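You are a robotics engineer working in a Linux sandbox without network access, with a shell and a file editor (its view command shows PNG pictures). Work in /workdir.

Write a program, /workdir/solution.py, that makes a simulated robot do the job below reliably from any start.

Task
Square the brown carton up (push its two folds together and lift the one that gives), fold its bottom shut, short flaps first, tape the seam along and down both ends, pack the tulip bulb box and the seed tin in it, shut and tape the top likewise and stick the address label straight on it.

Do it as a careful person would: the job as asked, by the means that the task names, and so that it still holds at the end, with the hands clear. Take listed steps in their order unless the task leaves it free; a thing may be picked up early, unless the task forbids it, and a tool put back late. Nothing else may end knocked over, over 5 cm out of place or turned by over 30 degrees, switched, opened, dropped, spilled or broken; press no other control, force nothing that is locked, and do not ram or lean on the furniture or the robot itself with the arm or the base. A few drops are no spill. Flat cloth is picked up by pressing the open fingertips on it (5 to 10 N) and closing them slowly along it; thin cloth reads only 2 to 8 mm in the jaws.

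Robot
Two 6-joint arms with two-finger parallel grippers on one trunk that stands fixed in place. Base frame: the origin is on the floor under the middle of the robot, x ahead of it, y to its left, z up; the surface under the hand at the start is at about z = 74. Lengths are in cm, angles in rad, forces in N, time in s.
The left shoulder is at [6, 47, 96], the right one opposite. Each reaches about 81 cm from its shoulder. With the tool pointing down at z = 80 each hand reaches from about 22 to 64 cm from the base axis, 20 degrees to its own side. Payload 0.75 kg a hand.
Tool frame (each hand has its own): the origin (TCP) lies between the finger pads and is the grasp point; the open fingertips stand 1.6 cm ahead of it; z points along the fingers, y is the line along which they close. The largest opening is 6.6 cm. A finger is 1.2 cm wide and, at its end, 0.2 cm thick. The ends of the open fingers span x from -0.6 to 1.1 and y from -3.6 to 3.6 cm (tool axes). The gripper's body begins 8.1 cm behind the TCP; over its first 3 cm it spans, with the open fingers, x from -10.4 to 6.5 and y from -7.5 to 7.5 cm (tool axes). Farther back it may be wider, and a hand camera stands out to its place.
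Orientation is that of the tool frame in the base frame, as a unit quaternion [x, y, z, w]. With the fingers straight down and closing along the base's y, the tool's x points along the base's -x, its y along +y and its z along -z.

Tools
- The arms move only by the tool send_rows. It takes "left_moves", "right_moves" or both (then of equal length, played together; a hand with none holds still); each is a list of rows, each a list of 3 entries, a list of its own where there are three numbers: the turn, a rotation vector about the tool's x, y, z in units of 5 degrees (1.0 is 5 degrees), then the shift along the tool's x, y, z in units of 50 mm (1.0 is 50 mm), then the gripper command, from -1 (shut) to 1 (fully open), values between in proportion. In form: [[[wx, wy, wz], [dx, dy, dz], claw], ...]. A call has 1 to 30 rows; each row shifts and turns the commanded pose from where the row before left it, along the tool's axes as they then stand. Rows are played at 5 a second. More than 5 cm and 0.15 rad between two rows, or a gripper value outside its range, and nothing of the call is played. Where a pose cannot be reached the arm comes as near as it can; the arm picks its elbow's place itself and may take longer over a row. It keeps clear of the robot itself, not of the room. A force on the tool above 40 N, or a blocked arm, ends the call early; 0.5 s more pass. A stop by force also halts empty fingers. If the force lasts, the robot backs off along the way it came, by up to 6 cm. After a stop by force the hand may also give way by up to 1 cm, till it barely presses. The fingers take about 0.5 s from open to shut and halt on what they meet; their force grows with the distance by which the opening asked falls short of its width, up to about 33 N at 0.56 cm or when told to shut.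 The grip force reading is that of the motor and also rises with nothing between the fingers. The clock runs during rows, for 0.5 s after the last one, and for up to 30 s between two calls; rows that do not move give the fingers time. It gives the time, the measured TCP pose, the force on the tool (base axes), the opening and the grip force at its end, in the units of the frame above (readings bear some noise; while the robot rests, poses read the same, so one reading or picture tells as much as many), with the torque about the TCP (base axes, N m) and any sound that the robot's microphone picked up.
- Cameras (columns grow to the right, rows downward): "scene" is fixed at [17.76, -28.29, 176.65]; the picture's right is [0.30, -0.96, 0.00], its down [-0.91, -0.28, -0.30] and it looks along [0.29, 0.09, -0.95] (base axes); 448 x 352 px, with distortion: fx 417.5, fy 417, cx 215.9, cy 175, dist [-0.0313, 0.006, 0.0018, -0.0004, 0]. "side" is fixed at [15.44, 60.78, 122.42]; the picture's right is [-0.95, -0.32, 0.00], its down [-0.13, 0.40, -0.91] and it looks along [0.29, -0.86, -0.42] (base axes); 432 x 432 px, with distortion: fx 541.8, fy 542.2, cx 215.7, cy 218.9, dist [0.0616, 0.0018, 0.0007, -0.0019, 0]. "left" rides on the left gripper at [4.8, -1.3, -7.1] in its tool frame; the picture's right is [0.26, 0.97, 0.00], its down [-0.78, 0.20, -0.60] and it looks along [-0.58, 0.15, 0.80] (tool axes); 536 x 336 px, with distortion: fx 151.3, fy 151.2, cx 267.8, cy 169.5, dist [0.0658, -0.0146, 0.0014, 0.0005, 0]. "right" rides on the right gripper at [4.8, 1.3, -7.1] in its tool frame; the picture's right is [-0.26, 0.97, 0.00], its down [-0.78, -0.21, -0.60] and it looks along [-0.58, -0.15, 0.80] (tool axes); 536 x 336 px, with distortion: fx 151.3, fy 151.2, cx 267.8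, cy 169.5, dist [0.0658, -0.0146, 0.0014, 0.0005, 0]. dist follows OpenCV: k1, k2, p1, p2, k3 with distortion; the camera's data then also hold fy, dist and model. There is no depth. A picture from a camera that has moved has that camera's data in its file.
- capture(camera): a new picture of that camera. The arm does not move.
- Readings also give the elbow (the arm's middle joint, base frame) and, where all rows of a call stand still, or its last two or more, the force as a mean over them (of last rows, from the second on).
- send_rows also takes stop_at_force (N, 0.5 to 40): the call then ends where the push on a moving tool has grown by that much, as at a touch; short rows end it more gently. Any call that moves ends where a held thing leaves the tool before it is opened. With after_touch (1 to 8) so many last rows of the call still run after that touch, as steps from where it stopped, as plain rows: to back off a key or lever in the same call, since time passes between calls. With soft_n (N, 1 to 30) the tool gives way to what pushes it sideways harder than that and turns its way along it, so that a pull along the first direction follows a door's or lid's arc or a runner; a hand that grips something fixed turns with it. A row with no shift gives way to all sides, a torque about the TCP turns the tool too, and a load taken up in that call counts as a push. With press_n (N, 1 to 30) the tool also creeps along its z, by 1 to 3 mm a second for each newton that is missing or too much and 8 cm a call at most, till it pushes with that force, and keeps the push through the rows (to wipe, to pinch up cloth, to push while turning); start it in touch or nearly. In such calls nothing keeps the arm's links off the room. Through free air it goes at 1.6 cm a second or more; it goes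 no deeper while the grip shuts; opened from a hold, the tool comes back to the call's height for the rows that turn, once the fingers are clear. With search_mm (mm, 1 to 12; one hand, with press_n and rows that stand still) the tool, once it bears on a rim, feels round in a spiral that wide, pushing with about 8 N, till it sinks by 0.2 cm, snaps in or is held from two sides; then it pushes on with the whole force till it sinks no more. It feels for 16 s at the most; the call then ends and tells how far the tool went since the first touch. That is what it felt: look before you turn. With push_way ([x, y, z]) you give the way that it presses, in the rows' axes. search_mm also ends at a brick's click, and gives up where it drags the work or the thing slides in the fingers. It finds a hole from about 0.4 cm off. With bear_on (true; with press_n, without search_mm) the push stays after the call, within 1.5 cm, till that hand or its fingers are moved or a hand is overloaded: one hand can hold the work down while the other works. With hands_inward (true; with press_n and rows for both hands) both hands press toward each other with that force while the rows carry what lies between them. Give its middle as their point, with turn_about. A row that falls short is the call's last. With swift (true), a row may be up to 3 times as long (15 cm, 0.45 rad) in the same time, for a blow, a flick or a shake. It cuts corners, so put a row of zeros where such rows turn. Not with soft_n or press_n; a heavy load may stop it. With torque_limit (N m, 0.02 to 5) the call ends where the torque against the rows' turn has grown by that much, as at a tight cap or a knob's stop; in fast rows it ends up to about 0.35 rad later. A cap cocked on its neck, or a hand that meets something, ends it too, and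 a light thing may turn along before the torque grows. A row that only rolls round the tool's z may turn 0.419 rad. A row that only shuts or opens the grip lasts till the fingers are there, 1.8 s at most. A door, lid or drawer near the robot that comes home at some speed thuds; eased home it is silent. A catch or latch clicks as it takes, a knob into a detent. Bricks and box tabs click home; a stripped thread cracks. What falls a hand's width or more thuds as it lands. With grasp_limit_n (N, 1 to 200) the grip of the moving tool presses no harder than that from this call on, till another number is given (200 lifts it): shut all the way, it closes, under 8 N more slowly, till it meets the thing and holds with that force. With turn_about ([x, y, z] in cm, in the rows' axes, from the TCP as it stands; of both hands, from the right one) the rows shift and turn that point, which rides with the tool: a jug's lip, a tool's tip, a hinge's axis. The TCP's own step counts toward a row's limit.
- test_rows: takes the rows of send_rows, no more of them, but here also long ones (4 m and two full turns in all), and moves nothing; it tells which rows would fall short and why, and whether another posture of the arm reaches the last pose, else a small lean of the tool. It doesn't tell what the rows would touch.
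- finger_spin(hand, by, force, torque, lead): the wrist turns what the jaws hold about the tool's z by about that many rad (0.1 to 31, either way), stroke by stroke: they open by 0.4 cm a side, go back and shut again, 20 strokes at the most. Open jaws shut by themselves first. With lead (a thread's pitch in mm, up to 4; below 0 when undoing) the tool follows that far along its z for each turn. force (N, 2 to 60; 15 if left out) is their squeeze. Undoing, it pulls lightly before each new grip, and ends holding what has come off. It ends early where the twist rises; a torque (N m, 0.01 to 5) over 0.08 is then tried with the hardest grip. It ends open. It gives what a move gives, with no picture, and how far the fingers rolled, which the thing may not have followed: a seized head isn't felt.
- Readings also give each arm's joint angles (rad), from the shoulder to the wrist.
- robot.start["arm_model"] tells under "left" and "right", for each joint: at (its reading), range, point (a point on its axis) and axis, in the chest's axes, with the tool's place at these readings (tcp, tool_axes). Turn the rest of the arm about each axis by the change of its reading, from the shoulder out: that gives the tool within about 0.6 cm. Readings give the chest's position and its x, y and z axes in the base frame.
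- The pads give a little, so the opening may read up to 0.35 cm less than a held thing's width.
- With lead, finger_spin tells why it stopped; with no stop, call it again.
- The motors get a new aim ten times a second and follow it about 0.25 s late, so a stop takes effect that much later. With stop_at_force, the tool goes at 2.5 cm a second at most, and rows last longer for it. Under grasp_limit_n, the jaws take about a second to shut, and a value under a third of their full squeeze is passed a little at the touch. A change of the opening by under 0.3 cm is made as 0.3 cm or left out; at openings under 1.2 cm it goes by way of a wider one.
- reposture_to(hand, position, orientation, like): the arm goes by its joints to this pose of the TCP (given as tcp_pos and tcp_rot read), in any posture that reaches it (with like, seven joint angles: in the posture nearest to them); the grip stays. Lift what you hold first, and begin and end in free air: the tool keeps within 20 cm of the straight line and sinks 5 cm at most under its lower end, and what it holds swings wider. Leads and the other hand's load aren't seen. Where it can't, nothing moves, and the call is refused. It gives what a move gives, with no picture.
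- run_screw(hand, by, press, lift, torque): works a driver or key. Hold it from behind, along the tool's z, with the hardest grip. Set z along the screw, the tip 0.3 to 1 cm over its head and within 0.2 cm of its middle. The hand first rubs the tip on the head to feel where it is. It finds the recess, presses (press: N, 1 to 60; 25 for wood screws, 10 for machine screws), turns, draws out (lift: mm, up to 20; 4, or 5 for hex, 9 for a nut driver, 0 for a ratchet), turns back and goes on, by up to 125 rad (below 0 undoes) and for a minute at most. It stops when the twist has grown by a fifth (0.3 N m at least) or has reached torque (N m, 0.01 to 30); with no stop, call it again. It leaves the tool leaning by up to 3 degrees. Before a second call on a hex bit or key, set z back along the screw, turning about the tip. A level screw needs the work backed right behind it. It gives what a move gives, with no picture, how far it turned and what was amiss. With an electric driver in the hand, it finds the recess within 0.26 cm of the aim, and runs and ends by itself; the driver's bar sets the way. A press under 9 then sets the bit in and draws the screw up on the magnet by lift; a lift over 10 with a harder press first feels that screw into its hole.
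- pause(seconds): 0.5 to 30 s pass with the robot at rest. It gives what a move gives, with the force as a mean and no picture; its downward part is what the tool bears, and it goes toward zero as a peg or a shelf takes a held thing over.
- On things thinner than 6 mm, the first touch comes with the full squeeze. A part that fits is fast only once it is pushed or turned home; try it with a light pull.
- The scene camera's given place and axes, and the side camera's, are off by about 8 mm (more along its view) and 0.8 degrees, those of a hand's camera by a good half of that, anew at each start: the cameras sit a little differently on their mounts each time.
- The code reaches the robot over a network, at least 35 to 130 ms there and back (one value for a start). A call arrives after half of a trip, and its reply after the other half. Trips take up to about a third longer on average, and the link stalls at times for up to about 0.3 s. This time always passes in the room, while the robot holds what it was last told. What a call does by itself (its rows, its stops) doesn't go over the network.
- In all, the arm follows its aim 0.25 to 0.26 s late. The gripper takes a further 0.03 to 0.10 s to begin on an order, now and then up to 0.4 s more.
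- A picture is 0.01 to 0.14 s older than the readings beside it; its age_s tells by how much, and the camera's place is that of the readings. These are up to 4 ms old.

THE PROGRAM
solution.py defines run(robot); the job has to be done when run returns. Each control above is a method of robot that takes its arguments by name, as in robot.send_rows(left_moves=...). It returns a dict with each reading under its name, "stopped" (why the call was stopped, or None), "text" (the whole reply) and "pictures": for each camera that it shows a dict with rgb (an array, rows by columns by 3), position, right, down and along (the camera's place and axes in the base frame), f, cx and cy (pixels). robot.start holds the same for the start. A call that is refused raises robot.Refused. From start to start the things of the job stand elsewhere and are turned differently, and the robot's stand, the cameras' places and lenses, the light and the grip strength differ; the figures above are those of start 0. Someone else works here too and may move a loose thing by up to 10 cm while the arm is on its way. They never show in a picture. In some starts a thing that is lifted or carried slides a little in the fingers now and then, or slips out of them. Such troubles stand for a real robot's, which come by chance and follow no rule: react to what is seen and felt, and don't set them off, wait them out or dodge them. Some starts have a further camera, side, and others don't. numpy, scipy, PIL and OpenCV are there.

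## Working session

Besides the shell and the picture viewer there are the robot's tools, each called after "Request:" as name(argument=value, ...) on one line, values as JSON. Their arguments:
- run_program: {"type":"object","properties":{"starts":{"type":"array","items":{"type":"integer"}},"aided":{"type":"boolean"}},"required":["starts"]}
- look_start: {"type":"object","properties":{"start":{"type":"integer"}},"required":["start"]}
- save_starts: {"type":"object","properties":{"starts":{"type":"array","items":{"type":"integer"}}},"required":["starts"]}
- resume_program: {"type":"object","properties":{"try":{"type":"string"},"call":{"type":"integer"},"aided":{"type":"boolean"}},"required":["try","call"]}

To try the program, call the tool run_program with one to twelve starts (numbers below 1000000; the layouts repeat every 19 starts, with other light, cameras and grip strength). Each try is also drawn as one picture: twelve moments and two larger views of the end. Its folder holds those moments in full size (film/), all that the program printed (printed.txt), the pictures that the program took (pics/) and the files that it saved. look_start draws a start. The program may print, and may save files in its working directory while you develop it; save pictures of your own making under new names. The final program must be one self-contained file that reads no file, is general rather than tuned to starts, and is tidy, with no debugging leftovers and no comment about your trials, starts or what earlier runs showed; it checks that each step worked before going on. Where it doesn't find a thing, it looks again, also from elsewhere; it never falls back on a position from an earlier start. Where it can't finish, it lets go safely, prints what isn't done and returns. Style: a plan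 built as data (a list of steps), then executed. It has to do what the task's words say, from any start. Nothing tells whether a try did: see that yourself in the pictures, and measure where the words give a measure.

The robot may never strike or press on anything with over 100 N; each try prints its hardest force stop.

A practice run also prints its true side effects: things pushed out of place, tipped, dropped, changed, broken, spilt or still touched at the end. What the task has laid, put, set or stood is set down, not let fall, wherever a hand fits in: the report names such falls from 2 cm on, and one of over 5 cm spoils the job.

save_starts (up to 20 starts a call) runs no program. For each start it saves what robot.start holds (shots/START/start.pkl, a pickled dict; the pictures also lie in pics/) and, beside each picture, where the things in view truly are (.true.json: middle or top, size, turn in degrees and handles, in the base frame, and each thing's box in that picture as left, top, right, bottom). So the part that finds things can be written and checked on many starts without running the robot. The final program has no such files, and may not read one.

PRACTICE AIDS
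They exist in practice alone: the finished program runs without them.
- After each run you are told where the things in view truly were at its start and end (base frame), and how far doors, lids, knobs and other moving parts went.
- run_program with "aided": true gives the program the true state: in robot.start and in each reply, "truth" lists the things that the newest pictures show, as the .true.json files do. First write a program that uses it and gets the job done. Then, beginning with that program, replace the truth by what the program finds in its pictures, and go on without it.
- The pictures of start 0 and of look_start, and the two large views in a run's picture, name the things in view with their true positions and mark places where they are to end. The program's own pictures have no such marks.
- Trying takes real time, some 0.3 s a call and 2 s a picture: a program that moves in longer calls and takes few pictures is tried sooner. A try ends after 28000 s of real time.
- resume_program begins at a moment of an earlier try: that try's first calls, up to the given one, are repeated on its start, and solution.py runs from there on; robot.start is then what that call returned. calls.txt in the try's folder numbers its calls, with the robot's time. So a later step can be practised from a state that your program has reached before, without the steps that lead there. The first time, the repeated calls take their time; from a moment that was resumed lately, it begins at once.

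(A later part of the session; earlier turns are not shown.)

```bash
cd /workdir && ls && wc -l src/* *.py
```

```text
a1.py
a2.py
a3.py
a4.py
a5.py
body.py
core.py
dev.py
e.py
e_close.py
e_flaps.py
e_label0.py
e_long.py
e_spread.py
e_spread2.py
e_square.py
e_stand.py
e_tape0.py
e_tape1.py
e_tape2.py
e_tape3.py
fv.py
lay.py
lay2.py
lib0.py
mk.py
mock.py
mock2.py
pics
reg.py
runs
shots
solution.py
src
start0
sv.py
t1.py
t2.py
t3.py
tools_m.py
v
vt.py
   157 src/10_geometry.py
   215 src/20_rig.py
   223 src/30_camera.py
    14 a1.py
    56 a2.py
     4 a3.py
    33 a4.py
    13 a5.py
    25 body.py
     2 core.py
    98 dev.py
    18 e.py
    28 e_close.py
    28 e_flaps.py
    20 e_label0.py
    16 e_long.py
    29 e_spread.py
    39 e_spread2.py
    20 e_square.py
    24 e_stand.py
    23 e_tape0.py
    18 e_tape1.py
    25 e_tape2.py
    21 e_tape3.py
     9 fv.py
    28 lay.py
    15 lay2.py
   162 lib0.py
     9 mk.py
    39 mock.py
    45 mock2.py
    87 reg.py
   712 solution.py
     7 sv.py
    11 t1.py
     5 t2.py
    16 t3.py
    14 tools_m.py
    29 vt.py
  2337 total
```

```bash
cd /workdir && cat src/10_geometry.py src/20_rig.py
```

```text
"""Pack a carton with two soft arms: square it, shut and tape it, fill it, label it.

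Lengths are in cm, forces in N; angles are in degrees wherever a pose is written down.
"""
import re
from collections import namedtuple

import cv2
import numpy as np
from scipy import ndimage
from scipy.optimize import least_squares
from scipy.spatial.transform import Rotation

# ---------------------------------------------------------------- geometry

X, Y, Z = np.eye(3)
rad, deg, norm = np.radians, np.degrees, np.linalg.norm
HANDS = ("left", "right")
TABLE = 74.0
FINGERTIP = 1.6  # how far the fingertips stand ahead of the TCP

Pose = namedtuple("Pose", "p R")


class Trouble(Exception):
    """A step did not work."""


class Stopped(Trouble):
    """The robot ended a move early."""


def vec(*values):
    return np.array(values, float)


def unit(v):
    return np.asarray(v, float) / norm(v)


def skew(v):
    return np.cross(np.eye(3), v)


def rot(rotvec):
    return cv2.Rodrigues(np.asarray(rotvec, float))[0]


def rotvec(R):
    return Rotation.from_matrix(R).as_rotvec()


def turn(axis, degrees):
    return rot(rad(degrees) * axis)


def heading(azimuth):
    return vec(np.cos(rad(azimuth)), np.sin(rad(azimuth)), 0)


def azimuth(v):
    return deg(np.arctan2(v[1], v[0]))


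def wrap(angle, period=360.0):
    return (angle + period / 2) % period - period / 2


def aim(az, pitch, roll=0.0):
    """Tool pointing along az, pitch below level; at roll 0 the jaws close level, bulky side up."""
    return turn(Z, az) @ turn(Y, 90 + pitch) @ turn(Z, roll)


def frame(z, x):
    z = unit(z)
    x = unit(x - z * (x @ z))
    return np.column_stack([x, np.cross(z, x), z])


def tip(p, R):
    """The TCP pose that puts the middle of the fingertips at p."""
    return Pose(p - FINGERTIP * R[:, 2], R)


def tip_of(pose):
    return pose.p + FINGERTIP * pose.R[:, 2]


def shifted(pose, by):
    return Pose(pose.p + by, pose.R)


def between(a, b, s):
    return Pose(a.p + s * (b.p - a.p), a.R @ rot(s * rotvec(a.R.T @ b.R)))


def gap(a, b):
    """Distance (cm) and angle (rad) between two poses."""
    return norm(b.p - a.p), norm(rotvec(a.R.T @ b.R))


# ---------------------------------------------------------------- kinematics

SHOULDER = {"left": vec(6, 47, 96), "right": vec(6, -47, 96)}
JOINT_SIGN = {"left": vec(-1, 1, 1, -1, 1, -1), "right": np.ones(6)}
JOINT_LOW = vec(-3.054, -1.815, 0.35, -3.054, -1.832, -3.054)
JOINT_HIGH = vec(3.054, 1.221, 3.106, 3.054, 2.199, 3.054)
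UPPER_ARM, FOREARM, HAND = vec(5.955, 0, 30), 30.0, 20.0
STIFFNESS = vec(43, 265, 227, 10.4, 37.1, 10.4)  # N m / rad
FRICTION = rad(vec(0.1, 0.75, 0.55, 0.2, 0.25, 0.2))  # how far a joint rests short of its aim
SAG = rad(vec(0, 0.9, 0.5, 0, 0, 0))


def chain(hand, q):
    """The tool's pose and each joint's point and axis."""
    p, R, joints = SHOULDER[hand], np.eye(3), []
    links = (0 * X, UPPER_ARM, FOREARM * X, 0 * X, 0 * X, HAND * X)
    for axis, angle, link in zip((Z, Y, Y, X, Y, X), q - vec(0, 0, np.pi / 2, 0, 0, 0), links):
        joints.append((p, R @ axis))
        R = R @ rot(angle * axis)
        p = p + R @ link
    return Pose(p, R @ turn(Y, 90)), joints


def forward(hand, q):
    return chain(hand, q)[0]


def jacobian(hand, q):
    pose, joints = chain(hand, q)
    return np.column_stack([np.r_[skew(axis) @ (pose.p - p), axis] for p, axis in joints])


def postures(hand, pose):
    """Both sets of joint angles that give this pose; none if it is out of reach."""
    w = pose.p - HAND * pose.R[:, 2] - SHOULDER[hand]
    upper, bend, d = norm(UPPER_ARM), np.arctan2(UPPER_ARM[0], UPPER_ARM[2]), norm(w)
    if not 8 < d < upper + FOREARM:
        return []
    q0 = np.arctan2(w[1], w[0])
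    q1 = np.arctan2(norm(w[:2]), w[2]) - np.arccos((upper**2 + d**2 - FOREARM**2) / (2 * upper * d)) - bend
    q2 = np.pi + bend - np.arccos((upper**2 + FOREARM**2 - d**2) / (2 * upper * FOREARM))
    M = (rot(q0 * Z) @ rot((q1 + q2 - np.pi / 2) * Y)).T @ pose.R @ turn(Y, -90)
    q3, q4, q5 = np.arctan2(M[1, 0], -M[2, 0]), np.arccos(np.clip(M[0, 0], -1, 1)), np.arctan2(M[0, 1], M[0, 2])
    flip = wrap(vec(q3, q5) + np.pi, 2 * np.pi)
    return [vec(q0, q1, q2, q3, q4, q5), vec(q0, q1, q2, flip[0], -q4, flip[1])]


def inverse(hand, pose, near):
    """The joint angles for this pose that follow on from near, or None."""
    found = [near + wrap(q - near, 2 * np.pi) for q in postures(hand, pose)]
    return min(found, key=lambda q: np.abs(q - near).sum(), default=None)


def room(q):
    """How far (rad) the nearest joint limit is, or the straight wrist, where the arm loses an axis."""
    return -9.0 if q is None else min((q - JOINT_LOW).min(), (JOINT_HIGH - q).min(), abs(q[4]) - 0.1)


# ---------------------------------------------------------------- moving the arms

class Arm:
    """One arm: what calibration found out about it, and what it was last told."""

    lever = np.zeros(3)  # where the push acts, in the tool's frame
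    load = (0.0, np.zeros(3))  # the weight of what is held, and where that acts

    def __init__(self, hand, reading):
        self.hand = hand
        self.offset = np.zeros(6)  # true joint angles less their readings
        self.base = np.zeros(3)  # shift of the whole arm
        self.mount = np.zeros(6)  # shift and turn of its camera, in the camera's axes
        self.grip = 1.0
        self.push = np.zeros(3)  # force that the tool is to exert
        self.adrift = True  # in a posture that straight moves may not get out of
        self.restart(reading)

    def restart(self, reading):
        """Take up from where the arm has come to rest."""
        self.read(reading)
        self.goal, self.sent = self.q.copy(), forward(self.hand, self.q)
        self.drag, self.trim = np.zeros(6), np.zeros(6)

    def read(self, reading):
        self.q = np.delete(reading[self.hand + "_joint angles"], 2) * JOINT_SIGN[self.hand]
        self.force = vec(*reading[self.hand + "_ft_force"])
        self.width = reading[self.hand + "_gripper_width"]

    def true(self, q):
        return shifted(forward(self.hand, q + self.offset), self.base)

    @property
    def pose(self):
        return self.true(self.q)

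    @property
    def target(self):
        return self.true(self.goal)

    def solve(self, pose, near):
        q = inverse(self.hand, shifted(pose, -self.base), near + self.offset)
        return None if q is None else q - self.offset

    def leeway(self, q, path):
        """The least room to the joint limits along a path begun in posture q."""
        least = room(q)
        for a, b in zip(path, path[1:]):
            count = int(max(vec(*gap(a, b)) / (3, 0.1))) + 1
            for i in range(1, count + 1):
                before, q = q, self.solve(between(a, b, i / count), q)
                if q is None:
                    return -9.0
                least = min(least, room(q), 0.6 - np.abs(q - before).max())
        return least

    def posture(self, path):
        """The leeway and joint angles of the best posture to begin a path in."""
        options = [q - self.offset for q in postures(self.hand, shifted(path[0], -self.base))]
        rated = [(self.leeway(q, path), q) for q in options]
        return max(rated, key=lambda r: min(r[0], 0.15) - 0.01 * np.abs(r[1] - self.goal).sum(), default=(-9.0, None))

    def order(self, goal):
        """The pose to command so that the joints get to goal, given friction and the push."""
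        self.drag = np.clip(self.drag + (goal - self.goal) / FRICTION.clip(rad(0.2)), -1, 1)
        self.goal = goal
        R, (weight, middle) = forward(self.hand, goal).R, self.load
        wrench = np.r_[self.push + weight * Z, skew(R @ self.lever) @ self.push + skew(R @ middle) @ Z * weight]
        give = jacobian(self.hand, goal).T @ wrench / 100 / STIFFNESS
        q = goal - SAG + FRICTION * self.drag + self.trim + give
        return forward(self.hand, np.clip(q, JOINT_LOW + 0.005, JOINT_HIGH - 0.005))

    def row(self, pose, grip):
        before = self.sent
        self.sent = pose = between(before, pose, 1 / max(1, *vec(*gap(before, pose)) / (4.95, 0.149)))
        spin, shift = rotvec(before.R.T @ pose.R), before.R.T @ (pose.p - before.p)
        return [(spin / rad(5)).tolist(), (shift / 5).tolist(), float(np.clip(grip, -1, 1))]


class Rig:
    """Moves both arms through true poses."""

    def __init__(self, robot):
        self.robot = robot
        self.arms = {hand: Arm(hand, robot.start) for hand in HANDS}
        self.left, self.right = self.arms.values()

    def note(self, reading, hands):
        for arm in self.arms.values():
            arm.read(reading)
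        if reading["stopped"]:
            for hand in hands:
                self.arms[hand].restart(reading)
            raise Stopped(reading["stopped"])

    def send(self, orders, **options):
        """Command equally long lists of (pose, grip); take up again after a row that fell a little short."""
        done, count, misses = 0, min(map(len, orders.values())), 0
        while done < count:
            batch = {hand: orders[hand][done:done + 30] for hand in orders}
            moves = {hand + "_moves": [self.arms[hand].row(*order) for order in batch[hand]] for hand in batch}
            reading = self.robot.send_rows(**moves, **options)
            self.note(reading, batch)
            short = re.findall(r"(left|right) hand out of reach.*?row (\d+)", reading["text"])
            played = min([int(row) for _, row in short] + [30, count - done])
            for hand in batch if short else ():
                self.arms[hand].sent = batch[hand][played - 1][0]
            for hand, _ in short:
                self.arms[hand].sent, self.arms[hand].adrift = forward(hand, self.arms[hand].q), True
            done, misses = done + played, misses + bool(short)
            if misses > 4 or any(gap(self.arms[hand].sent, batch[hand][played - 1][0])[0] > 4 for hand, _ in short):
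                for arm in map(self.arms.get, batch):
                    arm.goal = arm.q.copy()
                raise Stopped(f"the {short[0][0]} hand fell short")

    def play(self, tracks, hold=0, push=None, grip=None, **options):
        """Play equally long lists of joint angles, changing over to the given pushes and grips on the way."""
        arms = [self.arms[hand] for hand in tracks]
        orders, count = {arm.hand: [(arm.sent, arm.grip)] for arm in arms}, len(tracks[arms[0].hand])
        for i in range(count):
            for arm in arms:
                arm.push = arm.push + ((push or {}).get(arm.hand, arm.push) - arm.push) / (count - i)
                arm.grip = arm.grip + ((grip or {}).get(arm.hand, arm.grip) - arm.grip) / (count - i)
            legs = [(orders[arm.hand][-1][0], arm.order(tracks[arm.hand][i])) for arm in arms]
            parts = int(max(max(vec(*gap(*leg)) / (4.9, 0.147)) for leg in legs)) + 1
            for arm, leg in zip(arms, legs):
                orders[arm.hand] += [(between(*leg, (k + 1) / parts), arm.grip) for k in range(parts)]
        self.send({hand: rows[1:] + rows[-1:] * hold for hand, rows in orders.items()}, **options)

    def move(self, step=3.0, swing=0.11, left=None, right=None, **options):
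        """Go straight through a pose or list of poses, by step cm and swing rad a row at most."""
        paths = {hand: [self.arms[hand].target] + ([path] if isinstance(path, Pose) else list(path))
                 for hand, path in zip(HANDS, (left, right)) if path is not None}
        tracks = {hand: [self.arms[hand].goal] for hand in paths}
        for i in range(min(map(len, paths.values())) - 1):
            count = int(max(max(vec(*gap(*path[i:i + 2])) / (step, swing)) for path in paths.values()) + 0.999)
            for hand, path in paths.items():
                for k in range(max(count, 1)):
                    q = self.arms[hand].solve(between(*path[i:i + 2], (k + 1) / max(count, 1)), tracks[hand][-1])
                    if room(q) < 0:
                        raise Trouble(f"the {hand} hand cannot reach {path[i + 1].p.round()}")
                    tracks[hand].append(q)
        self.play({hand: track[1:] for hand, track in tracks.items()}, **options)

    def swing(self, **goals):
        """Go by the joints to these angles."""
        tracks = {}
        for hand, q in goals.items():
            arm = self.arms[hand]
            arm.trim = np.zeros(6)
            if arm.adrift or q[4] * arm.goal[4] < 0:
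                self.reposture(arm, q)
            else:
                tracks[hand] = (arm.goal, q)
        if tracks:
            count = 1
            for hand, (a, b) in tracks.items():
                way = [forward(hand, q) for q in np.linspace(a, b, 9)]
                need = [8 * max(vec(*gap(*leg)) / (4.4, 0.135)) for leg in zip(way, way[1:])]
                count = max(count, int(max(*need, np.abs(b - a).max() / 0.2)) + 1)
            self.play({hand: np.linspace(a, b, count + 1)[1:] for hand, (a, b) in tracks.items()})

    def reposture(self, arm, q):
        arm.sent = arm.order(q)
        try:
            reading = self.robot.reposture_to(
                hand=arm.hand, position=arm.sent.p.tolist(),
                orientation=Rotation.from_matrix(arm.sent.R).as_quat().tolist(),
                like=np.insert(q * JOINT_SIGN[arm.hand], 2, 0).tolist())
        except self.robot.Refused as refusal:
            arm.restart(self.robot.pause(seconds=0.5))
            raise Trouble(f"the {arm.hand} arm cannot change its posture: {refusal}") from None
        arm.adrift = False
        self.note(reading, [arm.hand])

    def fly(self, **paths):
        """Go by the joints to the first pose of each path, in a posture that can follow the rest."""
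        goals = {}
        for hand, path in paths.items():
            path = [path] if isinstance(path, Pose) else list(path)
            leeway, goals[hand] = self.arms[hand].posture(path)
            if leeway < 0:
                raise Trouble(f"the {hand} hand cannot work at {path[0].p.round()}")
        self.swing(**goals)

    def touch(self, hand, goal, force=5):
        """Feel the way toward goal; tell whether the tool met something."""
        try:
            self.move(step=0.25, stop_at_force=force, **{hand: goal})
        except Stopped:
            return True
        return False

    def stay(self, *hands, rows=1, **options):
        self.play({hand: [self.arms[hand].goal] * rows for hand in hands}, **options)

    def jaws(self, rows=3, limit=None, **grips):
        for hand, grip in grips.items():
            self.arms[hand].grip = grip
        self.stay(*grips, rows=rows, **({} if limit is None else {"grasp_limit_n": limit}))

    def settle(self, *hands, within=0.15, tries=3):
        """In free air, take out what friction has left of the last move."""
        for _ in range(tries):
            off = [hand for hand in hands if gap(self.arms[hand].pose, self.arms[hand].target)[0] > within]
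            if not off:
                return
            for arm in map(self.arms.get, off):
                error = arm.goal - arm.q
                way = np.where(np.abs(error) > rad(0.08), np.sign(error), 0)
                arm.drag = np.where(way != 0, way, arm.drag)
                arm.trim = np.clip(arm.trim + 0.8 * error * np.abs(way), -rad(1.5), rad(1.5))
            self.stay(*off, rows=2)
```

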